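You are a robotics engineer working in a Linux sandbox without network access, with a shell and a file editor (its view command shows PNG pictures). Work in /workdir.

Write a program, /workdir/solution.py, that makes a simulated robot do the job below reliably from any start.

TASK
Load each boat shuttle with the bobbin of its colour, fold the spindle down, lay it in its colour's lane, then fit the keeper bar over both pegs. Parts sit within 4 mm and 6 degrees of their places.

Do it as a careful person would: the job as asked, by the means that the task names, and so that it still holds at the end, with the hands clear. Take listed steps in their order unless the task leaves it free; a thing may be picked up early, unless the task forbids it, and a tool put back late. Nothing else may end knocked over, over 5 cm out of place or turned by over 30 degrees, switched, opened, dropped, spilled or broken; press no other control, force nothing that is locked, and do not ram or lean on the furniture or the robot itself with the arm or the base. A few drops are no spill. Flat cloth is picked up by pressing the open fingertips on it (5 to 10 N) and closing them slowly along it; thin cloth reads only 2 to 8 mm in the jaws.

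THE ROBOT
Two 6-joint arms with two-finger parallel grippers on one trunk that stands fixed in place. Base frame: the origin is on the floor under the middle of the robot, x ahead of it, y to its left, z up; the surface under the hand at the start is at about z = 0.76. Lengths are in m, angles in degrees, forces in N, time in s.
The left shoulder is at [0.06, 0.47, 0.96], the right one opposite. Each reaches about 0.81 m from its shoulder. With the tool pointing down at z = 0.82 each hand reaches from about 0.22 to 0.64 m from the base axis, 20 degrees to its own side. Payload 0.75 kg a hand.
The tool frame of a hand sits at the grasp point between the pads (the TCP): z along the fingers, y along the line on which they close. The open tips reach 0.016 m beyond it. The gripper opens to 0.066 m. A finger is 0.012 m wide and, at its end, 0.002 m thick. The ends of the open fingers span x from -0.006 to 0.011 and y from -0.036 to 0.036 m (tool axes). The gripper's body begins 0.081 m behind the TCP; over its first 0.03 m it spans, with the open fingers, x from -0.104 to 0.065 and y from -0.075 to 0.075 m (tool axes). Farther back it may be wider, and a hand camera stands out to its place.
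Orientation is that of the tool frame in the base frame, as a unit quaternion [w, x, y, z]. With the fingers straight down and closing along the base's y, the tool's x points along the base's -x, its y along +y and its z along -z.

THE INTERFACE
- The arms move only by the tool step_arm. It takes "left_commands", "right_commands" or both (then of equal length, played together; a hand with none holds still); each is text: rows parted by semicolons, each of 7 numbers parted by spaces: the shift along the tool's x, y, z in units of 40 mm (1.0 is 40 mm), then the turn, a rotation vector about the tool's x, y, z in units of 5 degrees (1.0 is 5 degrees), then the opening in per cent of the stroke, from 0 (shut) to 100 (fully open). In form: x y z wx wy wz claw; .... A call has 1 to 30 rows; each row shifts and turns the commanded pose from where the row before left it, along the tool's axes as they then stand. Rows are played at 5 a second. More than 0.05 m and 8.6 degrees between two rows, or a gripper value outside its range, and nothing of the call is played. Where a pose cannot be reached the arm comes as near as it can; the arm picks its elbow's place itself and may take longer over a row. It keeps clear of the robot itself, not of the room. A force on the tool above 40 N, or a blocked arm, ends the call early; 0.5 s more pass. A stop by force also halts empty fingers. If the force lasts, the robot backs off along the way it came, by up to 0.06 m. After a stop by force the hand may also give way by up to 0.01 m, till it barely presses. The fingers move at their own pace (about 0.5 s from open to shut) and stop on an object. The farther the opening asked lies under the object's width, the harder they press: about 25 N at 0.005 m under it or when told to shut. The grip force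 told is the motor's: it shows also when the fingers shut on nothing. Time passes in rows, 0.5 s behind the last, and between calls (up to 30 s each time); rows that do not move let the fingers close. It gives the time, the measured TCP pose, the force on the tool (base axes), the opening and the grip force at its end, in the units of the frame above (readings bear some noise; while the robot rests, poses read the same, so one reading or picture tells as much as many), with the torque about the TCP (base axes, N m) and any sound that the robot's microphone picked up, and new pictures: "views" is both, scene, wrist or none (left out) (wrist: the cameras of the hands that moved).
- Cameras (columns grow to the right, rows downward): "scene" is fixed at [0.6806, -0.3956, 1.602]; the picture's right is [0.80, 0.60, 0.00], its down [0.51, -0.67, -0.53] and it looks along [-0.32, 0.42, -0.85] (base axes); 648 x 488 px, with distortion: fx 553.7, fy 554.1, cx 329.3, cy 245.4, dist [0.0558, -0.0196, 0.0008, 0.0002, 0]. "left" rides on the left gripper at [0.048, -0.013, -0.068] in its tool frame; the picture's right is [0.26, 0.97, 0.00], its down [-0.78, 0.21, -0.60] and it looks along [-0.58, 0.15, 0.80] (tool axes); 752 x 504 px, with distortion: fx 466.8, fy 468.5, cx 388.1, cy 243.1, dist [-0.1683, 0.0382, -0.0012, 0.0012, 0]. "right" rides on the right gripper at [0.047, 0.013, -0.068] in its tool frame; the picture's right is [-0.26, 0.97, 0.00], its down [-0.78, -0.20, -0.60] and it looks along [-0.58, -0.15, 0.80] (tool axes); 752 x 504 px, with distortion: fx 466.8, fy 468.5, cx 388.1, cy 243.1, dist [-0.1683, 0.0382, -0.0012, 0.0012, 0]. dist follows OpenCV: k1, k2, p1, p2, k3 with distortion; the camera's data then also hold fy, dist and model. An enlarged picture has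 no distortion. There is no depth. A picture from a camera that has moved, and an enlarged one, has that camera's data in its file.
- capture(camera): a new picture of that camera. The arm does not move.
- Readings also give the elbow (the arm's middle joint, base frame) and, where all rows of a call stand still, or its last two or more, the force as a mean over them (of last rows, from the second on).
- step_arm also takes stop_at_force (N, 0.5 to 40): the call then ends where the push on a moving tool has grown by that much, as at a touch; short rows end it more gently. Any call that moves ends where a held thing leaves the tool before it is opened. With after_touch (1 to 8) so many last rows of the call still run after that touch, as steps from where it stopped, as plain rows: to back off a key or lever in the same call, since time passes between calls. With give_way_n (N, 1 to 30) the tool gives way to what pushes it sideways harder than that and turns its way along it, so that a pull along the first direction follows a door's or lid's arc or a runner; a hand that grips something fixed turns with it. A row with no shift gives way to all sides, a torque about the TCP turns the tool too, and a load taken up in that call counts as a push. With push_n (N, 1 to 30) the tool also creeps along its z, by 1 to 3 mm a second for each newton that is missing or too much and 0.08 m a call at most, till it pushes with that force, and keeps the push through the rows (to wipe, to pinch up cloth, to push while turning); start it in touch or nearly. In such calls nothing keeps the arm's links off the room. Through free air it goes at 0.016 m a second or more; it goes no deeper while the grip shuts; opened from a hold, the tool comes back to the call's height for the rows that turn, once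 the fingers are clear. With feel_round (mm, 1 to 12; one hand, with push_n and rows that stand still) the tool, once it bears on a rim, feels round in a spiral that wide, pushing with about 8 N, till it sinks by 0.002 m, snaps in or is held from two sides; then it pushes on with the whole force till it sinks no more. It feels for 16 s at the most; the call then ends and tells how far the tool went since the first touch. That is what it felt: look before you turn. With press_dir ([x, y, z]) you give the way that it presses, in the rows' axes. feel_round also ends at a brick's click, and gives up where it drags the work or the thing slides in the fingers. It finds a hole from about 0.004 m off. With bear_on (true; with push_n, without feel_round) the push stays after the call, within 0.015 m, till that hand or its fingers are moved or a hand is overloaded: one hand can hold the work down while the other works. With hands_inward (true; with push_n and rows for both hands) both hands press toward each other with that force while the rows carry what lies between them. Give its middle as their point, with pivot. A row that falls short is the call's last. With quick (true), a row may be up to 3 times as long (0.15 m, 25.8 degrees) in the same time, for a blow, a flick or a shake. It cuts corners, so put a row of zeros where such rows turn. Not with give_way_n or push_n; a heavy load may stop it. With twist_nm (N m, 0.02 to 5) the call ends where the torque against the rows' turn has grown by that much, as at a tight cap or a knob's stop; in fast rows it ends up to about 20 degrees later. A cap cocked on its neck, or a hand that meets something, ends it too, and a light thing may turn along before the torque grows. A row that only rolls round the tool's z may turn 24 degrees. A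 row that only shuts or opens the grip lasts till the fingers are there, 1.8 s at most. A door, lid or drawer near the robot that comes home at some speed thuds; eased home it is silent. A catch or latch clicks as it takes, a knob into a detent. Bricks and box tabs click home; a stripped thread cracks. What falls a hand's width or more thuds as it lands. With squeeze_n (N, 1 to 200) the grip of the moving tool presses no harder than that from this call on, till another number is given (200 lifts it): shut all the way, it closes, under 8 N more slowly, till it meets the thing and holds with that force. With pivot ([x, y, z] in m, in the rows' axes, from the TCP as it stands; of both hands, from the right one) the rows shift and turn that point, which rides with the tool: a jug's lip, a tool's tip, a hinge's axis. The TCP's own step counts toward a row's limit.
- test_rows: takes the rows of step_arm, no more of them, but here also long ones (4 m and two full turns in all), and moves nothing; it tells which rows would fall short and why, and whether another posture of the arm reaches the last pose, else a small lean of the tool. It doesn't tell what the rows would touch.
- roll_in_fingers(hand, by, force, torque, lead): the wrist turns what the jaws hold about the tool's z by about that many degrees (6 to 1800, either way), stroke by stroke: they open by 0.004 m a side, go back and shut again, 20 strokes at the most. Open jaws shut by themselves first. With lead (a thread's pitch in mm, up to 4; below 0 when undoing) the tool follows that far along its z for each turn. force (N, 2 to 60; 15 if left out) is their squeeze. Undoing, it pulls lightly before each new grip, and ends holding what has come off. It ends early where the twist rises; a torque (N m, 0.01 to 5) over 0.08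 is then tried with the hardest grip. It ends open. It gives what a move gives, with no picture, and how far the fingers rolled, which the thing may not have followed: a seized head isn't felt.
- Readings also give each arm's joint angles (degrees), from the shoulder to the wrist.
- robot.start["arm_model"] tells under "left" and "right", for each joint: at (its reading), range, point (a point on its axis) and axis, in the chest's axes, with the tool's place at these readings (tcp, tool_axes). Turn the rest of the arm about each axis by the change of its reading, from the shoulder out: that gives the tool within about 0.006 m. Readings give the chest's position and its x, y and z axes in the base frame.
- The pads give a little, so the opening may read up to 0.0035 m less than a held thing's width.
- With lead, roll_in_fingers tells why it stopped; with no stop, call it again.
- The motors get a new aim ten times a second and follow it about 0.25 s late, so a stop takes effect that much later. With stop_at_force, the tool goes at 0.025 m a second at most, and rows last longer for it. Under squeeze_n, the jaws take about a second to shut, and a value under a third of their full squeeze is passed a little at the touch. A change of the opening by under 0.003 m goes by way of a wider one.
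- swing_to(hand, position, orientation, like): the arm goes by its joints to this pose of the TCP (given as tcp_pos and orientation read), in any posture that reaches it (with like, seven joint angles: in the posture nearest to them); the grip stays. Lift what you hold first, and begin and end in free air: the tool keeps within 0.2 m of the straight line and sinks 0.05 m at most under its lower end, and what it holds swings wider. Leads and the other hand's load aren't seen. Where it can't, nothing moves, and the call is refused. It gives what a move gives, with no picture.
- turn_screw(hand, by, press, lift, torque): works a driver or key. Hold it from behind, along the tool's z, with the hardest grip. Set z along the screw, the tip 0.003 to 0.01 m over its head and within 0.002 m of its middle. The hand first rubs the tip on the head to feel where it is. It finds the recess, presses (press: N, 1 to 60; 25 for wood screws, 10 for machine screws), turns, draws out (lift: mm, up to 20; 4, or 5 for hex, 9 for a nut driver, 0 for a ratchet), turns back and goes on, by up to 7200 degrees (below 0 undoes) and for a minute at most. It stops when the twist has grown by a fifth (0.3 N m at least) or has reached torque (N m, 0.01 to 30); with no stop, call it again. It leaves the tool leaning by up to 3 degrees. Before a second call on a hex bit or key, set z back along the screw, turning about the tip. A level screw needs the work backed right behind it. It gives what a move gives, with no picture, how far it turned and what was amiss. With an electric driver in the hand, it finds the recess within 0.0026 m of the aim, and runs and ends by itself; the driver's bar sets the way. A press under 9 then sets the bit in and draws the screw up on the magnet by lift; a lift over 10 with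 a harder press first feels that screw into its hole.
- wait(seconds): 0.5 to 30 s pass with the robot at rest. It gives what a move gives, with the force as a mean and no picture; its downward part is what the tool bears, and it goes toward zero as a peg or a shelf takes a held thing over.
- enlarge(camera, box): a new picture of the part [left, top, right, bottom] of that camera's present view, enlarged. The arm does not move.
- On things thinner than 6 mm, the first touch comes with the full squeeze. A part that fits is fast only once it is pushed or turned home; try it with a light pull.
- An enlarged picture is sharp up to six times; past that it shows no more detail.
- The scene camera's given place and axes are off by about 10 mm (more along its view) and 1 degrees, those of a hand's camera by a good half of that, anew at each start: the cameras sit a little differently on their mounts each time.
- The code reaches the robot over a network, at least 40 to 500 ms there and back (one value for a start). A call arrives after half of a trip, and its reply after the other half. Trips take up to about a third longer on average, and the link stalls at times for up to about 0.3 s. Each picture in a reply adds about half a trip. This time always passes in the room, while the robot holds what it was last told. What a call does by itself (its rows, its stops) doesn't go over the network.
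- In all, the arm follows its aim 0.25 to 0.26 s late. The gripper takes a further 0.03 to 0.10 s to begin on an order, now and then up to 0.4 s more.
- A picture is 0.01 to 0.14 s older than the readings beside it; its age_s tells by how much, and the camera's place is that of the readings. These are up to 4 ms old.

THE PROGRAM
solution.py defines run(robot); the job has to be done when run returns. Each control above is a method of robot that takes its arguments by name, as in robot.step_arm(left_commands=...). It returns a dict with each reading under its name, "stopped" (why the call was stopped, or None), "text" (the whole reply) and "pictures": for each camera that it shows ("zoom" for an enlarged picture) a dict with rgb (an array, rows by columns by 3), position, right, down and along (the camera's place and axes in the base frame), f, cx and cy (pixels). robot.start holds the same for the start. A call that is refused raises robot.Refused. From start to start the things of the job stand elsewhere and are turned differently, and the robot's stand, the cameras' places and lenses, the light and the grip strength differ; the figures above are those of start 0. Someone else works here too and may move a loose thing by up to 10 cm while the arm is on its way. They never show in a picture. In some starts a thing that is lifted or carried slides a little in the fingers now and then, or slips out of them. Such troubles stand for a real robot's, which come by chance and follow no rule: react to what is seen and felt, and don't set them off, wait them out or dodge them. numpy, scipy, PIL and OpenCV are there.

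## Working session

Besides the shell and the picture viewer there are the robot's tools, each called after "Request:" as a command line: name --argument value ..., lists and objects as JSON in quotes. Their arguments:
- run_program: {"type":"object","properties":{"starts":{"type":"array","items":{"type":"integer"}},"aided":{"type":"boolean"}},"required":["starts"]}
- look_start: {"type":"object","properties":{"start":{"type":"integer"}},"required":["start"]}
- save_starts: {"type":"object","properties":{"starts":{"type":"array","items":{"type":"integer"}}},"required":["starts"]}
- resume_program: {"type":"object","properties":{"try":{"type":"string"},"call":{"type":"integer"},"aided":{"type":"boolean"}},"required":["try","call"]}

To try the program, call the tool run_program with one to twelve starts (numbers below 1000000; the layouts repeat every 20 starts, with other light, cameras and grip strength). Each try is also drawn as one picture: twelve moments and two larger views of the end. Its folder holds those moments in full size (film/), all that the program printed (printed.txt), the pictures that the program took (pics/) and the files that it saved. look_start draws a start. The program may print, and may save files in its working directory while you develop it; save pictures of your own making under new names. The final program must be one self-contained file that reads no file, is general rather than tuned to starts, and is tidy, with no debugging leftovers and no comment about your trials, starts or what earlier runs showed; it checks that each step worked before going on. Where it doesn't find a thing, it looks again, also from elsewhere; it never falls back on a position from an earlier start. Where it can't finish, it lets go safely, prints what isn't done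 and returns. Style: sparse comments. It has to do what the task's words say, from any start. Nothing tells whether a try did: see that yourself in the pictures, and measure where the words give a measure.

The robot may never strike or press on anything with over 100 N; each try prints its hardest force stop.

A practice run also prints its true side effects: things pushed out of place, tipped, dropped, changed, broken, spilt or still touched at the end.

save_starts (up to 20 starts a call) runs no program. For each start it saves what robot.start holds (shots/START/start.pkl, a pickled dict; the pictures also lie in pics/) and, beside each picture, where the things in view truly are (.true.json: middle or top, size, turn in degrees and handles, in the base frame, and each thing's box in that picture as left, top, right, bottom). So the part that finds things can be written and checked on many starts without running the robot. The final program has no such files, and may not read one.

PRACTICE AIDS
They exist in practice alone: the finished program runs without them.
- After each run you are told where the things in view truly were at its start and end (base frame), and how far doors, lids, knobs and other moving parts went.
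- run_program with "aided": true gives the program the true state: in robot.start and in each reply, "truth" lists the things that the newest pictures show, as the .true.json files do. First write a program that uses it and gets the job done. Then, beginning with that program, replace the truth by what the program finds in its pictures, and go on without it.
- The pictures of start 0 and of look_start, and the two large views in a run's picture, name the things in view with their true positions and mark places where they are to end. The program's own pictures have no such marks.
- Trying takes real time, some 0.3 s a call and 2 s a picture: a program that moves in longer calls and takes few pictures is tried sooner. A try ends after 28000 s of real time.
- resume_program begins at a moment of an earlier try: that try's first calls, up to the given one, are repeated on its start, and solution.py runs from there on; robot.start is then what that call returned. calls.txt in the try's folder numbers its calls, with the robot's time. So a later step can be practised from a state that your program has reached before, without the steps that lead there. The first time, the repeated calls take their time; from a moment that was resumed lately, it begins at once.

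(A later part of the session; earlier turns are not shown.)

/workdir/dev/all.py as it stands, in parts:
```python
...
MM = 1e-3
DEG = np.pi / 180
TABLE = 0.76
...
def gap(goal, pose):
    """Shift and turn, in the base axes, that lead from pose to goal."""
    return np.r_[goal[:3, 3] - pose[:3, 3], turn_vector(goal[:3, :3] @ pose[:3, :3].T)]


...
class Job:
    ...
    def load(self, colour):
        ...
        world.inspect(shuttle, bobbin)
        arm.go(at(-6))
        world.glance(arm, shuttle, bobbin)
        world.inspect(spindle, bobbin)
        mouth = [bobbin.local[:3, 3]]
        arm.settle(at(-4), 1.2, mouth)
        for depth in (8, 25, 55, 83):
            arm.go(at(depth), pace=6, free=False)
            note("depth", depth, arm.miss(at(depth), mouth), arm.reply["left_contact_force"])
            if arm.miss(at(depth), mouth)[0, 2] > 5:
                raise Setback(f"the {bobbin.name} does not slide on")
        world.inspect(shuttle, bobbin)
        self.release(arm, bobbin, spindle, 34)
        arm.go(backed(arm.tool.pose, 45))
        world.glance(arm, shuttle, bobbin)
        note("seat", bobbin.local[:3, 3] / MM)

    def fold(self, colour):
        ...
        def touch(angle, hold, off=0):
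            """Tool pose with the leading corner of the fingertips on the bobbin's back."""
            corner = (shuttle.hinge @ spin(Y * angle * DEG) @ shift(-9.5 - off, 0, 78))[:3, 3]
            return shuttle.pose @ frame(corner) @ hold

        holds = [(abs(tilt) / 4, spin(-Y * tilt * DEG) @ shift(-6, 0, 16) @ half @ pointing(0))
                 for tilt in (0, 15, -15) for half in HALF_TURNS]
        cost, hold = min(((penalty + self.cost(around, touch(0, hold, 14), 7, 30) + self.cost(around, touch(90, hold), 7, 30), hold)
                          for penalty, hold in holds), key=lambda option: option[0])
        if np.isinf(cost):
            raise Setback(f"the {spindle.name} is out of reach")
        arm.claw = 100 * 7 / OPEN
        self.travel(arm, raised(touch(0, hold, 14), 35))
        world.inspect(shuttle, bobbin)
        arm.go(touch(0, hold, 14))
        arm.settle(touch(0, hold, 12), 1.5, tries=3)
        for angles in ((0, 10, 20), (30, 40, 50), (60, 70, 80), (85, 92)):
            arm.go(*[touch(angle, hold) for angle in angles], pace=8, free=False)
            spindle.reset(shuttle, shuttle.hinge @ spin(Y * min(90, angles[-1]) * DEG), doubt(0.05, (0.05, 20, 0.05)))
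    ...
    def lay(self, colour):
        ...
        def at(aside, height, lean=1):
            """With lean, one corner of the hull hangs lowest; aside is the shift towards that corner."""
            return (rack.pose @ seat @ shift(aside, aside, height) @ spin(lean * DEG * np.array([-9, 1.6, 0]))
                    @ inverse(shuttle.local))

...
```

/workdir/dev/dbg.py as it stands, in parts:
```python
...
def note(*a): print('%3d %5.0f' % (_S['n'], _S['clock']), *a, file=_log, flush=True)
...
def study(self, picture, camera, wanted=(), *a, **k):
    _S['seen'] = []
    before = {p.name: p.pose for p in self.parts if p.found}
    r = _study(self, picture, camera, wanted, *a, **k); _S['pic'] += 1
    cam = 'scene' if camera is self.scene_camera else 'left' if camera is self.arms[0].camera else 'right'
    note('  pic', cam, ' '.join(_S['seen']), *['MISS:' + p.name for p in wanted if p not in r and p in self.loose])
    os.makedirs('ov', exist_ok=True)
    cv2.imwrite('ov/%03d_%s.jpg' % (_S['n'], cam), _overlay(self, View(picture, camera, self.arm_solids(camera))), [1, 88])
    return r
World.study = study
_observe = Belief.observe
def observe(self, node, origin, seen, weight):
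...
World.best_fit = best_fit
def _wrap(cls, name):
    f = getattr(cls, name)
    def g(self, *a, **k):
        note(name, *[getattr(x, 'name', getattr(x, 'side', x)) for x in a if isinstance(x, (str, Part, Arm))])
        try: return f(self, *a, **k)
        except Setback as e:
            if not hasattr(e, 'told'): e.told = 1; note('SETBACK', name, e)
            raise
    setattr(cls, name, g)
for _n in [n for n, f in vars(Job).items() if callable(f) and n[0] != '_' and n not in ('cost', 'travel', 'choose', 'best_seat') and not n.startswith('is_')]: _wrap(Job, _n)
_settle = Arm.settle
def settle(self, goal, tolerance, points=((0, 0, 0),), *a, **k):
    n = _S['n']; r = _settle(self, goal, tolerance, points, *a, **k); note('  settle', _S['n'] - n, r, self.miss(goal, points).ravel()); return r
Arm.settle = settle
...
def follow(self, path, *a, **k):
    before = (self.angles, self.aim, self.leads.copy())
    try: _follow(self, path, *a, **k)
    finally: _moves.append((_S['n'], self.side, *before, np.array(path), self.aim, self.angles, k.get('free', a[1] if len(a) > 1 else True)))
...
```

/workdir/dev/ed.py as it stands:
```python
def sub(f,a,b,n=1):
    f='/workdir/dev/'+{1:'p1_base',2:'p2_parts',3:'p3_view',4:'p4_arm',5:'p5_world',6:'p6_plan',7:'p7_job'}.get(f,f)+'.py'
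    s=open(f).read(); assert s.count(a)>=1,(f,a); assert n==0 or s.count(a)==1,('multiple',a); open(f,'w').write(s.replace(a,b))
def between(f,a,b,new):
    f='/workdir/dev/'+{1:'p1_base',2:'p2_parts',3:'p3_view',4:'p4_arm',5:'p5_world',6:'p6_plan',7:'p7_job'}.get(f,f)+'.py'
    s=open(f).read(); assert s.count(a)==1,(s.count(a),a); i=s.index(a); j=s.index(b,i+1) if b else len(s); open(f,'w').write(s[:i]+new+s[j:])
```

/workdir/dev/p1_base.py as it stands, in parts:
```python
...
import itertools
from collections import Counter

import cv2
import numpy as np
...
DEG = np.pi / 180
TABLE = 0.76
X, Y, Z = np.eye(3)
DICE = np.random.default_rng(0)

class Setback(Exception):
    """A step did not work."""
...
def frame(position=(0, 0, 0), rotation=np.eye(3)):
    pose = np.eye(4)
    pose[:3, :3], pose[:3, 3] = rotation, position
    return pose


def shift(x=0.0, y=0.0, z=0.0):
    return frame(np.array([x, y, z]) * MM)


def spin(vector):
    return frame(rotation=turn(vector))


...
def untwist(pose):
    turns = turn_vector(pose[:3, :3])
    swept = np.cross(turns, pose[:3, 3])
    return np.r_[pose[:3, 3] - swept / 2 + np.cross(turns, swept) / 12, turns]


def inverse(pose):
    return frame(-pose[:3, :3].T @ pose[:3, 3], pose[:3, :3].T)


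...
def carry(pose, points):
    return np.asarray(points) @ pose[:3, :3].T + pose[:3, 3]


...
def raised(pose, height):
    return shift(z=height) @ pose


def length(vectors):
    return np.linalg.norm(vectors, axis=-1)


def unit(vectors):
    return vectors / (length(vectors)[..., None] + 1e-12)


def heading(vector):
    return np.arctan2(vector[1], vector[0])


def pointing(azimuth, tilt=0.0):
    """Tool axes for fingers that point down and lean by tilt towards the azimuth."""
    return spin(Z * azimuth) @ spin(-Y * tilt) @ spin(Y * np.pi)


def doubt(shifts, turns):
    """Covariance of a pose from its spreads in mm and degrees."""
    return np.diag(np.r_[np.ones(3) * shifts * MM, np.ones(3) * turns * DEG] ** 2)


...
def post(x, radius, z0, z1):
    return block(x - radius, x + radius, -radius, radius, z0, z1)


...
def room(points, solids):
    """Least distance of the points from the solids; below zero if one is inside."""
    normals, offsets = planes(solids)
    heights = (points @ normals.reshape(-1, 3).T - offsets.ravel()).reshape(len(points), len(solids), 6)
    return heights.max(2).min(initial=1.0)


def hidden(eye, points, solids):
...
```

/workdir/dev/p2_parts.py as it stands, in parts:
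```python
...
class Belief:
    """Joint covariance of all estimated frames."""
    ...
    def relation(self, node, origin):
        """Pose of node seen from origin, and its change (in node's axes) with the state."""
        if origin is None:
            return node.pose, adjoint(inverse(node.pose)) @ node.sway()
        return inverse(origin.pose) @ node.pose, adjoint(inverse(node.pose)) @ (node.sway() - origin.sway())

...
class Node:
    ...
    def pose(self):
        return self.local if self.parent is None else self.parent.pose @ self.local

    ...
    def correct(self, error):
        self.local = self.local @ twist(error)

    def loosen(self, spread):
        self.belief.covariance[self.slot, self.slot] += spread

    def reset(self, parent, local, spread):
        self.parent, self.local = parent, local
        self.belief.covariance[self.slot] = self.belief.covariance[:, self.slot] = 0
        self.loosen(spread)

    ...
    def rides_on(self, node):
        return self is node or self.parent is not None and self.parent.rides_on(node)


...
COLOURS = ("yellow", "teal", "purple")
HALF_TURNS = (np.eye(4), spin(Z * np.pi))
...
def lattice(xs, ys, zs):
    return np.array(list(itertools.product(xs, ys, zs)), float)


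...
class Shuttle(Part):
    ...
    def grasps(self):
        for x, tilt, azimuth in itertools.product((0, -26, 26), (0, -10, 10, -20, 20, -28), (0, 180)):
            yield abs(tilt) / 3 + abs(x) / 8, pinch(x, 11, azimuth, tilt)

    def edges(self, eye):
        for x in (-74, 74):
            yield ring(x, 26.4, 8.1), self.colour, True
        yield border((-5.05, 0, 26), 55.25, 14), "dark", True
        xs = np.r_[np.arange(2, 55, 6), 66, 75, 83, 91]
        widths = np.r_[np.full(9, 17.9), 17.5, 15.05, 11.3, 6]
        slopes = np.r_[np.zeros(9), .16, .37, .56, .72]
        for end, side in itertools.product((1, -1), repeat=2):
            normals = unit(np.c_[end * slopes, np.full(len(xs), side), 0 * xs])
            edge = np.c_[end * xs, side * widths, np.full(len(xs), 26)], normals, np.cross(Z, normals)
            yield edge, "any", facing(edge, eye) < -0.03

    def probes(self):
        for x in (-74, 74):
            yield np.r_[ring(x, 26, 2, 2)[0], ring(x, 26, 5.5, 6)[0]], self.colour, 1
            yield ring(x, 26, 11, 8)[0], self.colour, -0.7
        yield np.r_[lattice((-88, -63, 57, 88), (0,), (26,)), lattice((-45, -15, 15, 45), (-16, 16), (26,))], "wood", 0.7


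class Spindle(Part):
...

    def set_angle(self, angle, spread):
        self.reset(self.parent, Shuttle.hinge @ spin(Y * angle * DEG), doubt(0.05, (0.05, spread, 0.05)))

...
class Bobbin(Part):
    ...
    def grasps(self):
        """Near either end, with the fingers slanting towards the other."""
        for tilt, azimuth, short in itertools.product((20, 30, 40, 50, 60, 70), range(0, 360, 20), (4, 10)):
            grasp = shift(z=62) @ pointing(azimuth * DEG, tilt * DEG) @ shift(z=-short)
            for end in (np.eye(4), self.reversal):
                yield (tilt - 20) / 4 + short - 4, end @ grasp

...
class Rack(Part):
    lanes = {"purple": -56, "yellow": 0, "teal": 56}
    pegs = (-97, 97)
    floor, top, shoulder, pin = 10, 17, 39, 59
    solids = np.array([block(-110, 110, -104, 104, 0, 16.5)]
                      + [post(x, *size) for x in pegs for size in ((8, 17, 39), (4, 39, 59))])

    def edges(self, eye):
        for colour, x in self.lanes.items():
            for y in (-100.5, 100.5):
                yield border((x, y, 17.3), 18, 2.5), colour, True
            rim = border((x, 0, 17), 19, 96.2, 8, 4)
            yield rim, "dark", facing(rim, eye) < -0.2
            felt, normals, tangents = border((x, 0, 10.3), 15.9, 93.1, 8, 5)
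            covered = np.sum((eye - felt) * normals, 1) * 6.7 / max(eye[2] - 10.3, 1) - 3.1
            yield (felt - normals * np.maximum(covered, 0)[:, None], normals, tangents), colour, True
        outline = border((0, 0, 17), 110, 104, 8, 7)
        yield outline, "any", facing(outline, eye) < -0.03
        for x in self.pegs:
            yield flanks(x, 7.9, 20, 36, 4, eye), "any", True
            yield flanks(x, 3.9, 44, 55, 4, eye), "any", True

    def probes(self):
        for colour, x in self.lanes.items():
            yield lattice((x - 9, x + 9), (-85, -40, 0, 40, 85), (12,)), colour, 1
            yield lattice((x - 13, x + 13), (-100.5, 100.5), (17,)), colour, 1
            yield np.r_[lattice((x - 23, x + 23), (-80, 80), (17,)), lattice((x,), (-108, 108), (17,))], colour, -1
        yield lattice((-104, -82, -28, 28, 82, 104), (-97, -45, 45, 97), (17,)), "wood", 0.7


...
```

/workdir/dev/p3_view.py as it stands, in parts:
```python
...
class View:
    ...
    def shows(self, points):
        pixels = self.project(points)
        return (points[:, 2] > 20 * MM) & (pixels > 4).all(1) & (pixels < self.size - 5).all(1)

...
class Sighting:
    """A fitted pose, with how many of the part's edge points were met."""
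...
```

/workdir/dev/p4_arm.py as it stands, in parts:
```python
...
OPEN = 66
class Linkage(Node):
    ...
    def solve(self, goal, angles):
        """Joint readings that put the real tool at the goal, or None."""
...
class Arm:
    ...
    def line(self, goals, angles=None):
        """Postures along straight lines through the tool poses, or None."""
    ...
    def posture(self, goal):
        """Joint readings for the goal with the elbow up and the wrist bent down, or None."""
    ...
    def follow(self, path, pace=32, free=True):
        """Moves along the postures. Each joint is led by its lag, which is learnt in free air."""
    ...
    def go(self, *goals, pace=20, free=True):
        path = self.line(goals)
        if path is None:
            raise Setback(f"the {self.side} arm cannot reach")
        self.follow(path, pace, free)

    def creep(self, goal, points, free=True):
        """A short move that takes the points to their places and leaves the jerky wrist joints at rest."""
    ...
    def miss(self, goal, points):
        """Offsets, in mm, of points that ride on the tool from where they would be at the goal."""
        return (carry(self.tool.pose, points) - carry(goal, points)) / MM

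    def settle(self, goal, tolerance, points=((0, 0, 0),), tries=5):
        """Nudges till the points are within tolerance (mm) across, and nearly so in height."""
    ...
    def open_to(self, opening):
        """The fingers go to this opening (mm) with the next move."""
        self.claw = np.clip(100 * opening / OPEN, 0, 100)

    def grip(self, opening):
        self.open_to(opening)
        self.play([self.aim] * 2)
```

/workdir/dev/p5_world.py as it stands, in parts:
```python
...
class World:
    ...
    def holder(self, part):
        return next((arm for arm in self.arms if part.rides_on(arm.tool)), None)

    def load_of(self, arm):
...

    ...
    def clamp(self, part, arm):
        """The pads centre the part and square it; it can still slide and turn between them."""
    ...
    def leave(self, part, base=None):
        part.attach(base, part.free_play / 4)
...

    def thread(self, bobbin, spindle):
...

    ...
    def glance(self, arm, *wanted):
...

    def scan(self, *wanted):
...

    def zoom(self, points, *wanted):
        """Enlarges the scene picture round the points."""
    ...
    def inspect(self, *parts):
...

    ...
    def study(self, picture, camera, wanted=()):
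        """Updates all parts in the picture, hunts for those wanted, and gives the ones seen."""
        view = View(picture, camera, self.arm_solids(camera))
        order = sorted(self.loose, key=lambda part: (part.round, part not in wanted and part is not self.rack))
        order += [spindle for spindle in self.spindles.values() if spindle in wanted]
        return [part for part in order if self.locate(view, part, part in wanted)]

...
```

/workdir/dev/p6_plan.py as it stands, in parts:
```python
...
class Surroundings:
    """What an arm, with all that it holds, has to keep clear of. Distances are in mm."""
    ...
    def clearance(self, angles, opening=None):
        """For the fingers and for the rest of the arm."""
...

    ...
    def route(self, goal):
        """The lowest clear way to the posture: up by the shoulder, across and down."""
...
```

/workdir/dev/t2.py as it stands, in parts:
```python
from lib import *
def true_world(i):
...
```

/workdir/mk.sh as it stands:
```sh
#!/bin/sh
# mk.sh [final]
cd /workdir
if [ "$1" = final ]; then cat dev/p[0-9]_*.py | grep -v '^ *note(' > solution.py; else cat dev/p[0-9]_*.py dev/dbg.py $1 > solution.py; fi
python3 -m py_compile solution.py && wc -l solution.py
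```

View /workdir/v/a.png

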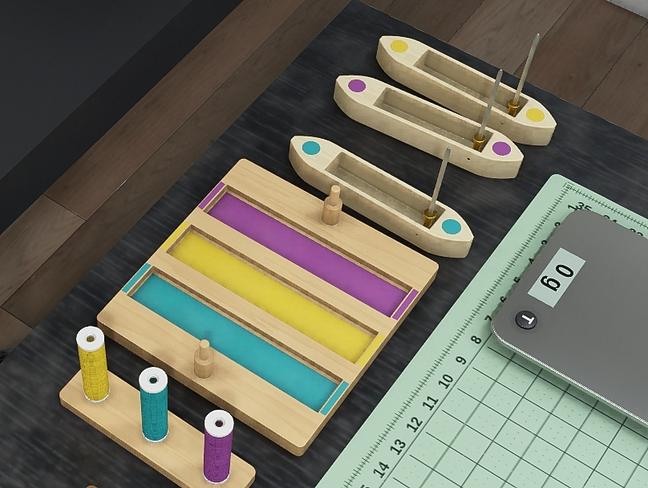

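```bash
cd /workdir/dev; python3 - <<'E'
from ed import *
sub(2,'''
    def probes(self):
        yield lattice((2,), (0,), range(20, 95, 8)), "brass", 1
''','')
sub(5,'''        order += [spindle for spindle in self.spindles.values() if spindle in wanted]
''','')
sub(2,'''    pegs = (-97, 97)
''','''    pegs = (-97, 97)
    free_play = doubt((6, 6, 0.5), (0.3, 0.3, 3))
''')
sub(2,'''    def edges(self, eye):
        for colour, x in self.lanes.items():''','''    def lane_seats(self, colour):
        return [shift(self.lanes[colour], 0, self.floor) @ spin(Z * np.pi / 2) @ half for half in HALF_TURNS]

    def bar_seats(self):
        return [shift(z=self.shoulder) @ half for half in HALF_TURNS]

    def edges(self, eye):
        for colour, x in self.lanes.items():''')
sub(2,'''    def set_angle(''','''    def seats(self):
        return [shift(z=self.collar) @ spin(Z * azimuth * DEG) for azimuth in range(0, 360, 20)]

    def set_angle(''')
E
cat > p7_job.py <<'E'


# ---------------------------------------------------------------- handling

def backed(tool, distance=55):
    """The pose from which the tool comes in."""
    return frame(unit(Z - tool[:3, 2]) * distance * MM) @ tool


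class Hands:
    """Getting about, looking, taking and leaving."""

    def __init__(self, robot):
        self.robot, self.world = robot, World(robot)
        self.left, self.right = self.world.arms
        self.calibrated = []

    # ------------------------------------------------------------ getting about

    def travel(self, arm, tool):
        angles = arm.posture(tool)
        if angles is None:
            raise Setback(f"the {arm.side} arm cannot reach")
        for other in self.world.arms:
            if other is not arm:
                self.park(other)
        arm.follow(Surroundings(self.world, arm).route(angles))

    def park(self, arm):
        shoulder = arm.linkage.pivots[1]
        spot = frame((shoulder[0] + 0.22, shoulder[1], TABLE + 0.28)) @ pointing(0)
        if length(gap(spot, arm.tool.pose)[:3]) > 40 * MM:
            arm.follow(Surroundings(self.world, arm).route(arm.posture(spot)))

    def cost(self, around, tool, opening, lift):
        """How awkward a tool pose is, with the way in from lift mm above; infinite if it can't be had."""
        arm = around.arm
        angles = arm.posture(tool) if tool[2, 2] < -0.3 else None
        above = None if angles is None else arm.linkage.solve(raised(tool, lift), angles)
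        if above is None:
            return np.inf
        fingers, body = around.clearance(angles, opening)
        if fingers < 0.5 or body < 4:
            return np.inf
        slack = min(arm.linkage.slack(angles), arm.linkage.slack(above)) / DEG
        blind = hidden(self.world.scene_camera.pose[:3, 3], raised(tool, -40)[None, :3, 3], arm.solids(angles, opening))[0]
        return max(0, 20 - slack) + 2 * max(0, 4 - fingers) + max(0, 18 - body) + 6 * blind + abs(angles[5]) + abs(angles[3])

    def choose(self, arm, part, goals, lift):
        """The best grasp for taking the part and setting it at one of the goals, or None."""
        around = Surroundings(self.world, arm, [part])
        options = [(penalty + self.cost(around, part.pose @ grasp, part.opening, 50), grasp) for penalty, grasp in part.grasps()]
        least, best = np.inf, None
        for cost, grasp in sorted(options, key=lambda option: option[0]):
            if cost >= least:
                break
            cost += min(self.cost(around, goal @ grasp, part.width + 8, lift) for goal in goals)
            if cost < least:
                least, best = cost, grasp
        return best

    def best_seat(self, arm, part, base, seats, lift):
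        """The seat on base that the arm can best bring the held part to."""
        around = Surroundings(self.world, arm)
        costs = [self.cost(around, base.pose @ seat @ inverse(part.local), part.width + 5, lift) for seat in seats]
        if np.isinf(min(costs)):
            self.set_down(arm, part, self.table_spots(part))
            raise Setback(f"the {part.name} cannot be brought to its place as it was held")
        return seats[np.argmin(costs)]

    # ------------------------------------------------------------ finding things

    def look_at(self, arm, point, swing=0, tilt=0, wanted=()):
        """Turns the hand camera on a point; swing is the view's turn away from the arm's direction."""
        target = carry(arm.camera.local, unit(np.array([0, -0.2, 1])) * 0.26)
        azimuth = heading(point - arm.linkage.pivots[1]) + swing * DEG
        around = Surroundings(self.world, arm)
        for lean in (0, 12, -12, 24, 36):
            tool = frame(point) @ pointing(azimuth, (tilt + lean) * DEG) @ inverse(frame(target))
            angles = arm.posture(tool)
            if angles is not None and around.least(angles) > 30 and tool[2, 3] > TABLE + 0.12:
                self.travel(arm, tool)
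                return self.world.glance(arm, *wanted)
        return []

    def nearer_arm(self, point):
        return min(self.world.arms, key=lambda arm: length(point - arm.linkage.pivots[1]))

    def calibrate(self, arm):
        """Shows the hand camera known parts from several sides."""
        if arm in self.calibrated:
            return
        near = sorted((part for part in self.world.loose if part.found and not part.round and not self.world.holder(part)),
                      key=lambda part: length(part.pose[:3, 3] - arm.linkage.pivots[1]))
        looks = [(0, 0, 0), (-1, 0, 10), (-1, 70, -10), (-1, -60, 0), (0, 70, -10), (0, -60, 15)]
        for index, swing, tilt in looks if near else ():
            part = self.world.rack if index and self.world.rack.found else near[0]
            self.look_at(arm, part.pose[:3, 3], swing, tilt, [part])
        self.calibrated.append(arm)

    def looks(self, parts):
        """Ever more thorough looks for the parts; each gives those that it shows."""
        world = self.world
        for part in [part for part in parts if part.found]:
            yield world.inspect(part)
        for arm in world.arms:
            self.park(arm)
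        yield world.scan(*parts)
        for part in [part for part in parts if part.found]:
            yield world.inspect(part)
        for part in [part for part in parts if part.found and not world.holder(part)]:
            yield self.look_at(self.nearer_arm(part.pose[:3, 3]), part.pose[:3, 3], wanted=parts)
        for part in parts:
            if part.parent is not None and not world.holder(part):
                world.leave(part)
            part.missed = True
        for arm in world.arms:
            self.park(arm)
        spots = lattice((0.36, 0.54), (0.08, -0.1, 0.26, -0.28, 0.44), (TABLE,))
        for spot in spots:
            yield world.zoom(spot + lattice((-0.16, 0.16), (-0.16, 0.16), (0,)), *parts)
        for spot in spots[np.argsort(spots[:, 1])]:
            yield self.look_at(self.nearer_arm(spot), spot, wanted=parts)

    def find(self, *parts):
        missing = list(parts)
        for seen in self.looks(missing):
            missing[:] = [part for part in missing if part not in seen]
            if not missing:
                return
        for part in missing:
            part.found = False
        raise Setback("cannot find the " + " or the ".join(part.name for part in missing))

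    def watch(self, arm, *parts):
        """Looks with both cameras, and stops if a part is not where it should show."""
        seen = self.world.glance(arm, *parts) + self.world.inspect(*parts)
        for part in parts:
            if part.missed and part not in seen and not self.world.holder(part):
                raise Setback(f"the {part.name} is not where it was")
        self.check_hold(arm)
        return seen

    # ------------------------------------------------------------ taking and leaving

    def check_hold(self, arm):
        part = self.world.load_of(arm)
        if part is not None and arm.opening < part.width - 6:
            self.world.leave(part)
            part.found = False
            raise Setback(f"the {part.name} slipped out of the fingers")

    def pick(self, arm, part, base, seats, lift):
        """Takes the part so that it can be brought to one of the seats on base."""
        world = self.world
        self.calibrate(arm)
        for _ in range(4):
            grasp = self.choose(arm, part, [base.pose @ seat for seat in seats], lift)
            if grasp is None:
                raise Setback(f"the {arm.side} hand finds no grasp on the {part.name}")
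            planned = part.pose @ grasp
            arm.open_to(part.opening)
            self.travel(arm, backed(planned))
            if part not in self.watch(arm, part):
                raise Setback(f"the {part.name} does not show")
            if length(carry(part.pose @ grasp, np.eye(3) * 0.08) - carry(planned, np.eye(3) * 0.08)).max() < 10 * MM:
                break
        else:
            raise Setback(f"the {part.name} does not stay put")
        arm.go(backed(part.pose @ grasp, 25), part.pose @ grasp, pace=14)
        world.glance(arm, part)
        if length(arm.miss(part.pose @ grasp, [0 * X]))[0] > 10:
            raise Setback(f"the fingers did not get round the {part.name}")
        arm.settle(part.pose @ grasp, 1.3, tries=3)
        arm.grip(0)
        if not -5 < arm.opening - part.width < 2.5:
            arm.grip(part.opening)
            raise Setback(f"the fingers missed the {part.name}")
        if part.round:
            if part.pose[2, 2] > 0.9 and part.pose[2, 3] > TABLE + 5 * MM:
                world.fixtures.append(carry(frame((*part.pose[:2, 3], TABLE)), [post(0, 4, 0, 38), post(0, 25, 0, 12)]))
            if grasp[2, 2] > 0:
                part.local = part.local @ part.reversal
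        world.clamp(part, arm)
        arm.go(raised(arm.tool.pose, 45 if part.round else 32), pace=12, free=False)
        world.glance(arm, part)
        self.check_hold(arm)

    def take(self, part, base, seats, lift):
        """Gets the part into the left hand, with the right one's help if need be."""
        if part.parent is not self.left.tool:
            self.find(base, part)
            if self.world.holder(part) or self.choose(self.left, part, [base.pose @ seat for seat in seats], lift) is None:
                self.pass_over(part, base, seats, lift)
            self.pick(self.left, part, base, seats, lift)
        elif base.missed:
            self.find(base)
        return self.best_seat(self.left, part, base, seats, lift)

    def pass_over(self, part, base, seats, lift):
        """The right hand sets the part on the rack, where both hands reach."""
        rack = self.world.rack
        spots = self.rack_spots(part)
        if not spots:
            raise Setback(f"there is no room to pass the {part.name} over")
        if part.parent is not self.right.tool:
            self.pick(self.right, part, rack, spots, 40)
        self.set_down(self.right, part, [rack.pose @ spot for spot in spots])
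        self.park(self.right)
        self.find(part)

    def rack_spots(self, part):
        rack = self.world.rack
        if part.round:
            spots = [shift(x, y, rack.floor) @ spin(Z * azimuth * DEG)
                     for x in rack.lanes.values() for y in (-50, 0, 50) for azimuth in range(0, 360, 45)]
        else:
            spots = [shift(x, y, rack.floor + 26.5) @ spin(Z * yaw * DEG) @ half
                     for x in (0, -20, 20) for y in (-35, 0, 35) for yaw in (-40, -25, 0, 25, 40) for half in HALF_TURNS]
        pegs = rack.solids[1:]
        return [spot for spot in spots if room(carry(spot, part.skin), pegs) > 10 * MM]

    def table_spots(self, part):
        others = [carry(p.pose, p.solids) for p in self.world.parts if p.found and not p.rides_on(part)]
        solids = np.concatenate(others + self.world.fixtures)
        spots = [frame(place) @ spin(Z * yaw * DEG) for place in lattice((0.4, 0.44), np.arange(-0.3, 0.46, 0.02), (TABLE,))
                 for yaw in range(0, 360, 45)]
        return [spot for spot in spots if room(carry(spot, part.skin), solids) > 12 * MM]

    def set_down(self, arm, part, spots):
        around = Surroundings(self.world, arm)
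        costs = [self.cost(around, spot @ inverse(part.local), part.width + 8, 40)
                 + 40 * length(spot[:3, 3] - self.left.linkage.pivots[1]) for spot in spots]
        if np.isinf(min(costs, default=np.inf)):
            raise Setback(f"there is no room to set the {part.name} down")
        spot = spots[np.argmin(costs)]
        self.travel(arm, raised(spot @ inverse(part.local), 30))
        self.watch(arm, part)
        arm.go(raised(spot @ inverse(part.local), 6), pace=12)
        arm.go(raised(spot @ inverse(part.local), -0.5), pace=5, free=False)
        self.release(arm, part)

    def release(self, arm, part, base=None):
        self.check_hold(arm)
        arm.grip(part.width + 9)
        self.world.leave(part, base)
        arm.go(backed(arm.tool.pose, 50), pace=14)

    def recover(self):
        """Gets the hands clear and looks at everything anew."""
        world = self.world
        for arm in world.arms:
            with suppress(Setback):
                self.check_hold(arm)
            part = world.load_of(arm)
            for height in (100, 60, 30):
                away = raised(arm.tool.pose, height) if part else backed(arm.tool.pose, height)
                if arm.tool.pose[2, 3] < TABLE + 0.19 and arm.line([away]):
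                    arm.go(away, pace=12, free=False)
                    break
        for arm in world.arms:
            self.park(arm)
        world.scan(*world.loose)
E
cat > p8_steps.py <<'E'


# ---------------------------------------------------------------- the job

class Job(Hands):
    def load(self, colour):
        world, arm = self.world, self.left
        bobbin, spindle, shuttle = world.bobbins[colour], world.spindles[colour], world.shuttles[colour]
        self.find(shuttle)
        seat = self.take(bobbin, shuttle, [spindle.local @ seat for seat in spindle.seats()], 95)

        def at(depth):
            return shuttle.pose @ seat @ shift(z=spindle.tip - spindle.collar - depth) @ inverse(bobbin.local)

        self.approach(arm, lambda: at(-20), shuttle, bobbin)
        arm.go(at(-5))
        self.watch(arm, shuttle, bobbin)
        mouth = [bobbin.local[:3, 3]]
        arm.settle(at(-3), 1, mouth)
        arm.creep(at(7), mouth, free=False)
        for depth in (7, 25, 55, 84):
            if depth > 7:
                arm.go(at(depth), pace=8, free=False)
            note("depth", depth, arm.miss(at(depth), mouth), arm.reply["left_contact_force"])
            if arm.miss(at(depth), mouth)[0, 2] > 5.5:
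                raise Setback(f"the {bobbin.name} does not slide on")
        world.inspect(shuttle, bobbin)
        if length(arm.miss(at(84), mouth))[0] > 6 or shuttle.missed:
            raise Setback(f"the {bobbin.name} missed its spindle")
        self.release(arm, bobbin, spindle)
        world.thread(bobbin, spindle)
        spindle.loosen(spindle.free_play / 4)
        self.find(shuttle, bobbin)
        note("seat", bobbin.local[:3, 3] / MM, spindle.angle)

    def fold(self, colour):
        world, arm = self.world, self.left
        bobbin, spindle, shuttle = world.bobbins[colour], world.spindles[colour], world.shuttles[colour]
        self.find(shuttle, bobbin)
        around, start = Surroundings(world, arm, [shuttle]), spindle.angle

        def touch(angle, hold, off=0):
            """Tool pose with the leading corner of the fingertips on the bobbin's back."""
            corner = (shuttle.hinge @ spin(Y * angle * DEG) @ shift(-9.5 - off, 0, 78))[:3, 3]
            return shuttle.pose @ frame(corner) @ hold

        holds = [(abs(tilt) / 4, spin(-Y * tilt * DEG) @ shift(-6, 0, 16) @ half @ pointing(0))
                 for tilt in (0, 15, -15, 30, -30) for half in HALF_TURNS]
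        cost, hold = min(((penalty + self.cost(around, touch(start, hold, 14), 7, 35) + self.cost(around, touch(90, hold), 7, 35), hold)
                          for penalty, hold in holds), key=lambda option: option[0])
        if np.isinf(cost):
            raise Setback(f"the {spindle.name} is out of reach")
        arm.open_to(7)
        self.approach(arm, lambda: raised(touch(start, hold, 14), 35), shuttle, bobbin)
        arm.go(touch(start, hold, 12))
        arm.settle(touch(start, hold, 12), 2, tries=2)
        for end in (30, 65, 93):
            if end > start:
                arm.go(*[touch(angle, hold) for angle in np.linspace(start, end, 5)], pace=8, free=False)
                spindle.set_angle(min(end, 90), 15)
                if end < 90:
                    world.inspect(shuttle, bobbin)
                start = end
                note("fold", end, spindle.angle, arm.miss(touch(end, hold), [0 * X]), arm.reply["left_contact_force"])
        arm.go(raised(arm.tool.pose, 60))
        self.find(shuttle, bobbin)
        note("folded", spindle.angle, bobbin.local[:3, 3] / MM)

    def lay(self, colour):
        world, arm = self.world, self.left
        shuttle, rack = world.shuttles[colour], world.rack
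        seat = self.take(shuttle, rack, rack.lane_seats(colour), 50)

        def at(aside, height, lean=1):
            """With lean, one corner of the hull hangs lowest; aside is the shift towards that corner."""
            return (rack.pose @ seat @ shift(aside, aside, height) @ spin(lean * DEG * np.array([-9, 1.6, 0]))
                    @ inverse(shuttle.local))

        self.approach(arm, lambda: at(0, 45, 0), rack, shuttle)
        arm.go(at(-2.5, 16))
        self.watch(arm, rack, shuttle)
        ends = carry(shuttle.local, np.array([(-70, 0, 0), (70, 0, 0)]) * MM)
        arm.settle(at(-2.5, 13), 1.3, ends, tries=3)
        for stage in ((-2.5, 7), (2, 7), (2, 3, 0.3), (0.5, -0.5, 0)):
            if len(stage) == 2:
                arm.creep(at(*stage), ends, free=False)
            else:
                arm.go(at(*stage), pace=5, free=False)
            note("stage", stage, untwist(inverse(rack.pose @ seat) @ shuttle.pose) / np.repeat([MM, DEG], 3), arm.reply["left_contact_force"])
        world.inspect(rack, shuttle)
        note("held", untwist(inverse(rack.pose @ seat) @ shuttle.pose) / np.repeat([MM, DEG], 3))
        self.release(arm, shuttle, rack)
        world.glance(arm, rack, shuttle)
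        self.find(rack, shuttle)
        note("laid", untwist(inverse(seat) @ shuttle.local) / np.repeat([MM, DEG], 3))

    def fit_bar(self, _):
        world, arm = self.world, self.left
        bar, rack = world.bar, world.rack
        seat = self.take(bar, rack, rack.bar_seats(), 50)

        def at(height):
            return rack.pose @ shift(z=height) @ seat @ inverse(bar.local)

        self.approach(arm, lambda: at(38), rack, bar)
        arm.go(at(26))
        self.watch(arm, rack, bar)
        holes = carry(bar.local, np.outer(rack.pegs, X) * MM)
        arm.settle(at(24), 0.9, holes)
        arm.creep(at(14), holes, free=False)
        for height in (14, 0.5):
            if height < 14:
                arm.go(at(height), pace=5, free=False)
            note("height", height, arm.miss(at(height), holes).ravel(), arm.reply["left_contact_force"])
            if arm.miss(at(height), holes)[:, 2].mean() > 5:
                raise Setback("the bar does not slide over the pegs")
        world.inspect(rack, bar)
        self.release(arm, bar, rack)
        world.glance(arm, rack, bar)
        self.find(rack, bar)
        note("bar", untwist(inverse(seat) @ bar.local) / np.repeat([MM, DEG], 3))

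    def approach(self, arm, tool, *parts):
        """Travels to the pose that tool() gives, again if the parts turn out to lie elsewhere."""
        for _ in range(3):
            planned = tool()
            self.travel(arm, planned)
            self.watch(arm, *parts)
            if length(gap(tool(), planned)[:3]) < 12 * MM and length(gap(tool(), planned)[3:]) < 10 * DEG:
                return
        raise Setback(f"the {parts[0].name} does not stay put")

    # ------------------------------------------------------------ what is done

    def is_seated(self, part, base, seats):
        if not (part.found and base.found) or self.world.holder(part):
            return False
        errors = [untwist(inverse(base.pose @ seat) @ part.pose) for seat in seats]
        return any(length(error[:3]) < 3 * MM and length(error[3:]) < 3.5 * DEG and abs(error[4]) < 1.2 * DEG for error in errors)

    def undone(self):
        """The next step for each colour, and for the bar; as (step, colour, part that it moves, words)."""
        world, steps = self.world, []
        for colour in COLOURS:
            bobbin, spindle, shuttle = world.bobbins[colour], world.spindles[colour], world.shuttles[colour]
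            if bobbin.parent is not spindle:
                steps.append((self.load, colour, bobbin, f"load the {shuttle.name}"))
            elif spindle.angle < 85:
                steps.append((self.fold, colour, spindle, f"fold the {spindle.name} down"))
            elif not self.is_seated(shuttle, world.rack, world.rack.lane_seats(colour)):
                steps.append((self.lay, colour, shuttle, f"lay the {shuttle.name} in its lane"))
        if not self.is_seated(world.bar, world.rack, world.rack.bar_seats()):
            steps.append((self.fit_bar, None, world.bar, "fit the keeper bar"))
        return steps

    def next_step(self, tries):
        """What is in a hand comes first, the bar last, and a step that keeps failing waits for the others."""
        def rank(step):
            action, _, part, words = step
            return (not self.world.holder(part), tries[words] // 2, (self.fold, self.load, self.lay, self.fit_bar).index(action),
                    length(part.pose[:3, 3] - self.left.linkage.pivots[1]))

        steps = self.undone()
        steps = [step for step in steps if tries[step[3]] < TRIES and (step[0] != self.fit_bar or len(steps) == 1)]
        return min(steps, key=rank, default=None)

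    def attempt(self, action, *arguments):
        try:
            action(*arguments)
            return True
        except (Setback, self.robot.Refused) as trouble:
            print(f"Setback: {trouble}")
            return False

    def survey(self):
        """With the hands out of the way, looks at all parts."""
        world = self.world
        for arm in world.arms:
            self.park(arm)
        seen = world.scan(*world.loose)
        for group in (world.shuttles.values(), [world.bar, *world.bobbins.values()]):
            parts = [part for part in (world.rack, *group) if part.found]
            seen += world.inspect(*parts) if parts else []
        if unseen := [part for part in world.loose if part not in seen]:
            self.find(*unseen)

    def work(self):
        world, tries = self.world, Counter()
        self.attempt(self.survey)
        while step := self.next_step(tries):
            action, colour, part, words = step
            for arm in world.arms:
                if world.load_of(arm) not in (None, part):
                    self.attempt(self.put_away, arm)
            tries[words] += 1
            if not self.attempt(action, colour):
                any(self.attempt(self.recover) for _ in range(2))
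            if not self.next_step(tries):
                for arm in world.arms:
                    if world.load_of(arm):
                        self.attempt(self.put_away, arm)
                    arm.open_to(OPEN)
                self.attempt(self.survey)
        words = [step[3] for step in self.undone()]
        print("Not done: " + "; ".join(words) if words else "All three shuttles are loaded and laid, and the bar is fitted.")

    def put_away(self, arm):
        part = self.world.load_of(arm)
        self.set_down(arm, part, self.table_spots(part))


def run(robot):
    Job(robot).work()
E
python3 - <<'E'
from ed import *
sub(1,'from collections import Counter\n','from collections import Counter\nfrom contextlib import suppress\n')
sub(1,'TABLE = 0.76\n','TABLE = 0.76\nTRIES = 6\n')
sub('dbg','''for _n in [n for n, f in vars(Job).items() if callable(f) and n[0] != '_' and n not in ('cost', 'travel', 'choose', 'best_seat') and not n.startswith('is_')]: _wrap(Job, _n)''','''for _n in 'load fold lay fit_bar survey'.split(): _wrap(Job, _n)
for _n in 'find calibrate pick pass_over set_down recover'.split(): _wrap(Hands, _n)
_attempt = Job.attempt
def attempt(self, action, *a):
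    def act(*a):
        try: action(*a)
        except self.robot.Refused as e: note('REFUSED', e); raise
    if _S['n'] > 900: raise KeyError('too many calls')
    return _attempt(self, act, *a)
Job.attempt = attempt''')
sub('dbg',"r = _settle(self, goal, tolerance, points, *a, **k); note('  settle', _S['n'] - n, r, self.miss(goal, points).ravel()); return r","_settle(self, goal, tolerance, points, *a, **k); note('  settle', _S['n'] - n, self.miss(goal, points).ravel())")
sub('dbg',"self.leads.copy())","self.lag.state.copy())")
sub('dbg',"*['MISS:' + p.name for p in wanted if p not in r and p in self.loose])","*[('MISS:' if p.missed else 'hid:') + ''.join(w[:2] for w in p.name.split()) for p in wanted if p not in r and p in self.loose])")
between('dbg','_observe = Belief.observe','def _wrap','''_locate = World.locate
def locate(self, view, part, wanted):
    _S['obs'] = None; _S['loose'] = ''; r = _locate(self, view, part, wanted)
    if r and (wanted or _S['loose']): _S['seen'].append(_S['obs'])
    return r
World.locate = locate
_observe = Belief.observe
def observe(self, node, origin, seen, weight):
    e = self.relation(node, origin)[0]; chi = _surprise(self, node, origin, seen, weight); d = untwist(inverse(e) @ seen); b = _sightings.get(id(seen))
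    _S['obs'] = '%s[%d/%d x%.0f%s %.1fmm %.1fd]' % (''.join(w[:2] for w in node.name.split()), b.hits, b.points, chi, _S['loose'], length(d[:3]) / MM, length(d[3:]) / DEG)
    _observe(self, node, origin, seen, weight); _sightings.clear()
Belief.observe = observe
_surprise = Belief.surprise
def surprise(self, *a):
    c = _surprise(self, *a)
    if c > 30: _S['loose'] += '!%d' % c
    return c
Belief.surprise = surprise
_discover = World.discover
def discover(self, *a): _S['loose'] = 'NEW'; _discover(self, *a)
World.discover = discover
_sightings = {}; _sinit = Sighting.__init__
def sinit(self, *a, **k): _sinit(self, *a, **k); _sightings[id(self.pose)] = self
Sighting.__init__ = sinit
''')
E
cd ..; ./mk.sh; cat > dev/t4.py <<'E'
# planning feasibility on the true layouts
from t2 import *
for i in map(int,sys.argv[1:]):
    w=true_world(i); J=Job.__new__(Job); J.world=w; J.left,J.right=w.arms; arm=J.left; out=[]; t0=time.time()
    for a in w.arms:
        sh=a.linkage.pivots[1]; a.linkage.angles=a.posture(frame((sh[0]+.22,sh[1],TABLE+.28))@pointing(0)); a.linkage.correct(np.zeros(6))
    if not all(p.found for p in w.loose): print(i,'incomplete'); continue
    def tilt(T): return round(np.degrees(np.arccos(-T[2,2])))
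    for c in sorted(COLOURS,key=lambda c:length(w.bobbins[c].pose[:3,3]-arm.linkage.pivots[1])):
        b,sp=w.bobbins[c],w.spindles[c]; g=J.choose(arm,b,[sp.pose@s for s in sp.seats()],95); out.append(None if g is None else tilt(b.pose@g))
        w.fixtures.append(carry(frame((*b.pose[:2,3],TABLE)),[post(0,4,0,38),post(0,25,0,12)]))
        w.thread(b,sp); sp.set_angle(90,1)
    for c in sorted(COLOURS,key=lambda c:length(w.shuttles[c].pose[:3,3]-arm.linkage.pivots[1])):
        s=w.shuttles[c]; g=J.choose(arm,s,[w.rack.pose@x for x in w.rack.lane_seats(c)],50); out.append(None if g is None else (tilt(s.pose@g),round(carry(g,(0,0,.016))[0]/MM)))
        s.reset(w.rack,w.rack.lane_seats(c)[0],doubt(1,1))
    b=w.bar; G=[w.rack.pose@x for x in w.rack.bar_seats()]; g=J.choose(arm,b,G,50); out.append(None if g is None else ('L',tilt(b.pose@g),round(carry(g,(0,0,.016))[0]/MM)))
    spots=[w.rack.pose@x for x in J.rack_spots(b)]; g=J.choose(J.right,b,spots,40); out.append(None if g is None else ('R',tilt(b.pose@g),round(carry(g,(0,0,.016))[0]/MM)))
    print(i,out,len(spots),'%.0fs'%(time.time()-t0),flush=True)
E
python3 dev/t4.py 0 1 2 3 4 5 6 7 8 9 > tmp/a.txt 2>&1 & python3 dev/t4.py 10 11 12 13 14 15 16 17 18 19; wait; cat tmp/a.txt
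```

```text
1676 solution.py
10 [20, 20, 30, (0, -26), (0, 26), (10, 0), None, None] 52 5s
11 [20, 20, 30, (0, -26), (0, -26), (0, 0), ('L', 20, 0), ('R', 28, 0)] 52 6s
12 [20, 20, 20, (0, 0), (0, -26), (0, 26), None, ('R', 20, 0)] 52 7s
13 [20, 30, 30, (0, -26), (0, 0), (0, 26), None, ('R', 28, 0)] 52 5s
14 [20, 30, 30, (0, 0), (0, -26), (0, -26), None, ('R', 28, 0)] 52 6s
15 [30, 30, 30, (0, -26), (0, 0), (0, 26), None, ('R', 10, 0)] 52 6s
16 [30, 30, 50, (10, 26), (10, 0), (0, -26), None, ('R', 20, 0)] 52 6s
17 [30, 40, 60, (0, 26), (10, 26), (0, -26), None, ('R', 20, 0)] 52 7s
18 [20, 20, 30, (0, -26), (0, -26), (0, 0), ('L', 28, -25), ('R', 28, -25)] 52 6s
19 [20, 30, 40, (10, 26), (0, 26), (0, 0), None, ('R', 20, 0)] 52 6s
0 [20, 30, 30, (0, 0), (0, 26), (0, 26), None, ('R', 20, 0)] 52 6s
1 [30, 30, 40, (0, 0), (0, 26), (0, -26), None, ('R', 28, 0)] 52 5s
2 [20, 30, 40, (0, -26), (0, 26), (0, 0), None, ('R', 20, -25)] 52 5s
3 [20, 30, 30, (10, 0), (0, 26), (0, 26), None, ('R', 28, 0)] 52 5s
4 [20, 20, 30, (0, 0), (0, -26), (0, 26), None, ('R', 20, 0)] 52 7s
5 [20, 20, 30, (0, -26), (0, 0), (0, 26), None, ('R', 28, 0)] 52 6s
6 [20, 20, 40, (0, 0), (0, -26), (0, -26), None, ('R', 20, 0)] 52 7s
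7 [20, 20, 30, (10, 0), (10, -26), (10, 26), None, ('R', 10, 50)] 52 5s
8 [20, 30, 30, (0, 0), (0, -26), (0, 26), None, ('R', 28, 0)] 52 6s
9 [20, 30, 30, (0, 0), (0, -26), (0, 26), None, ('R', 28, 0)] 52 6s
```

```bash
cd /workdir/dev; python3 - <<'E'
from ed import *
between(7,'    def rack_spots','    def table_spots','''    def rack_spots(self, part):
        """A bobbin stands in an empty lane; the bar lies on the laid shuttles."""
        rack = self.world.rack
        lanes = np.array(list(rack.lanes.values()))
        if part.round:
            return [shift(x, y, rack.floor) @ spin(Z * azimuth * DEG) for x in lanes for y in (-60, 60) for azimuth in range(0, 360, 45)]

        def is_borne(spot):
            points = carry(spot, np.outer(np.arange(-100, 101, 4), X) * MM) / MM
            borne = (np.abs(points[:, :1] - lanes).min(1) < 13) & (np.abs(points[:, 1]) < 75)
            return borne[:19].any() and borne[-19:].any() and room(carry(spot, part.skin), rack.solids[1:]) > 10 * MM

        return list(filter(is_borne, [shift(x, y, rack.floor + 26.4) @ spin(Z * yaw * DEG)
                                      for x in (-56, -28, 0, 28, 56) for y in (-35, 0, 35) for yaw in range(0, 360, 15)]))

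''')
E
cd ..; python3 dev/t4.py 1 2 3 7 8 9 > tmp/a.txt 2>&1 & python3 dev/t4.py 10 11 13 14 18; wait; cat tmp/a.txt; ./mk.sh
```

```text
10 [20, 20, 30, (0, -26), (0, 26), (10, 0), None, ('R', 20, -50)] 130 5s
11 [20, 20, 30, (0, -26), (0, -26), (0, 0), ('L', 20, 0), ('R', 28, 0)] 130 7s
13 [20, 30, 30, (0, -26), (0, 0), (0, 26), None, ('R', 20, 0)] 130 6s
14 [20, 30, 30, (0, 0), (0, -26), (0, -26), None, ('R', 28, 0)] 130 6s
18 [20, 20, 30, (0, -26), (0, -26), (0, 0), ('L', 28, -25), ('R', 28, 0)] 130 6s
1 [30, 30, 40, (0, 0), (0, 26), (0, -26), None, ('R', 28, 0)] 130 5s
2 [20, 30, 40, (0, -26), (0, 26), (0, 0), None, ('R', 20, 0)] 130 6s
3 [20, 30, 30, (10, 0), (0, 26), (0, 26), None, ('R', 20, 0)] 130 7s
7 [20, 20, 30, (10, 0), (10, -26), (10, 26), None, ('R', 10, 25)] 130 5s
8 [20, 30, 30, (0, 0), (0, -26), (0, 26), None, ('R', 20, 0)] 130 7s
9 [20, 30, 30, (0, 0), (0, -26), (0, 26), None, ('R', 20, 0)] 130 7s
1680 solution.py
```

Request:
run_program --starts '[0,5]' --aided true

```text
start 0: the program ran to its end; ended at 485 s after 314 calls; force stops 0; side effects: none; picture: runs/009_start0/film.png
truly, at the start (base frame, m): shuttle rack middle [0.405, 0.104, 0.789], turned -89.0 degrees; purple boat shuttle middle [0.414, 0.349, 0.773], turned -175.0 degrees; purple weft bobbin middle [0.468, -0.06, 0.814], turned -90.0 degrees; yellow boat shuttle middle [0.419, 0.411, 0.773], turned 179.0 degrees; yellow weft bobbin middle [0.348, -0.06, 0.814], turned -90.0 degrees; teal boat shuttle middle [0.423, 0.25, 0.773], turned 179.0 degrees; teal weft bobbin middle [0.408, -0.06, 0.814], turned -90.0 degrees; keeper bar middle [0.41, -0.236, 0.767], turned -87.0 degrees; teal shuttle spindle middle [0.475, 0.25, 0.805], turned to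 90.0 degrees (shut 0.0, open 90.0); peg board middle [0.408, -0.06, 0.778], turned -90.0 degrees; purple shuttle spindle middle [0.466, 0.353, 0.805], turned to 90.0 degrees (shut 0.0, open 90.0); yarn scale tare button middle [0.594, 0.205, 0.781], slid to -0.0 (shut 0.0, open 0.002); yellow shuttle spindle middle [0.471, 0.41, 0.805], turned to 90.0 degrees (shut 0.0, open 90.0); yarn scale middle [0.68, 0.26, 0.771], turned -90.0 degrees
truly, at the end (base frame, m): shuttle rack middle [0.405, 0.103, 0.789], turned -89.0 degrees; purple boat shuttle middle [0.403, 0.159, 0.783], turned -179.0 degrees; purple weft bobbin middle [0.402, 0.159, 0.785], turned -89.0 degrees; yellow boat shuttle middle [0.406, 0.103, 0.783], turned -179.0 degrees; yellow weft bobbin middle [0.404, 0.103, 0.785], turned -89.0 degrees; teal boat shuttle middle [0.406, 0.047, 0.783], turned -179.0 degrees; teal weft bobbin middle [0.404, 0.047, 0.785], turned 103.0 degrees; keeper bar middle [0.405, 0.104, 0.806], turned 91.0 degrees; taut yarn hank middle [0.626, -0.55, 0.813], turned -90.0 degrees; purple shuttle spindle middle [0.426, 0.159, 0.786], turned to -0.0 degrees (shut 0.0, open 90.0)
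truly, parts that move: teal shuttle spindle turns from 0 (shut) to 90 (open) degrees: 90 at the start, -0 to 90 on the way, -0 at the end; purple shuttle spindle turns from 0 (shut) to 90 (open) degrees: 90 at the start, -0 to 90 on the way, -0 at the end; yarn scale tare button slides from 0 (shut) to 2 (open) mm: -0 at the start, -0 to -0 on the way, -0 at the end; yellow shuttle spindle turns from 0 (shut) to 90 (open) degrees: 90 at the start, -0 to 90 on the way, -0 at the end
All three shuttles are loaded and laid, and the bar is fitted.

start 5: the program ran to its end; ended at 451 s after 281 calls; force stops 0; side effects: none; picture: runs/009_start5/film.png
truly, at the start (base frame, m): shuttle rack middle [0.358, 0.115, 0.789], turned -90.0 degrees; purple boat shuttle middle [0.343, 0.351, 0.773], turned 177.0 degrees; purple weft bobbin middle [0.422, -0.047, 0.814], turned -74.0 degrees; yellow boat shuttle middle [0.386, 0.427, 0.773], turned 3.0 degrees; yellow weft bobbin middle [0.306, -0.079, 0.814], turned -74.0 degrees; teal boat shuttle middle [0.35, 0.273, 0.773], turned -173.0 degrees; teal weft bobbin middle [0.364, -0.063, 0.814], turned -74.0 degrees; keeper bar middle [0.352, -0.212, 0.767], turned 143.0 degrees; teal shuttle spindle middle [0.402, 0.28, 0.805], turned to 90.0 degrees (shut 0.0, open 90.0); peg board middle [0.364, -0.063, 0.778], turned -74.0 degrees; purple shuttle spindle middle [0.395, 0.348, 0.805], turned to 90.0 degrees (shut 0.0, open 90.0); yarn scale tare button middle [0.544, 0.205, 0.781], slid to -0.0 (shut 0.0, open 0.002); yellow shuttle spindle middle [0.335, 0.424, 0.805], turned to 90.0 degrees (shut 0.0, open 90.0); yarn scale middle [0.63, 0.26, 0.771], turned -90.0 degrees
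truly, at the end (base frame, m): shuttle rack middle [0.358, 0.115, 0.789], turned -90.0 degrees; purple boat shuttle middle [0.358, 0.17, 0.783], turned -180.0 degrees; purple weft bobbin middle [0.356, 0.17, 0.785], turned -90.0 degrees; yellow boat shuttle middle [0.358, 0.115, 0.783], turned 0.0 degrees; yellow weft bobbin middle [0.361, 0.115, 0.785], turned -90.0 degrees; teal boat shuttle middle [0.36, 0.059, 0.783], turned 0.0 degrees; teal weft bobbin middle [0.361, 0.059, 0.785], turned 90.0 degrees; keeper bar middle [0.358, 0.115, 0.806], turned -90.0 degrees; taut yarn hank middle [0.576, -0.55, 0.813], turned -90.0 degrees; purple shuttle spindle middle [0.381, 0.17, 0.786], turned to -0.0 degrees (shut 0.0, open 90.0); yellow shuttle spindle middle [0.336, 0.115, 0.786], turned to -0.0 degrees (shut 0.0, open 90.0)
truly, parts that move: teal shuttle spindle turns from 0 (shut) to 90 (open) degrees: 90 at the start, -0 to 90 on the way, -0 at the end; purple shuttle spindle turns from 0 (shut) to 90 (open) degrees: 90 at the start, -0 to 90 on the way, -0 at the end; yarn scale tare button slides from 0 (shut) to 2 (open) mm: -0 at the start, -0 to -0 on the way, -0 at the end; yellow shuttle spindle turns from 0 (shut) to 90 (open) degrees: 90 at the start, -0 to 90 on the way, -0 at the end
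All three shuttles are loaded and laid, and the bar is fitted.
```

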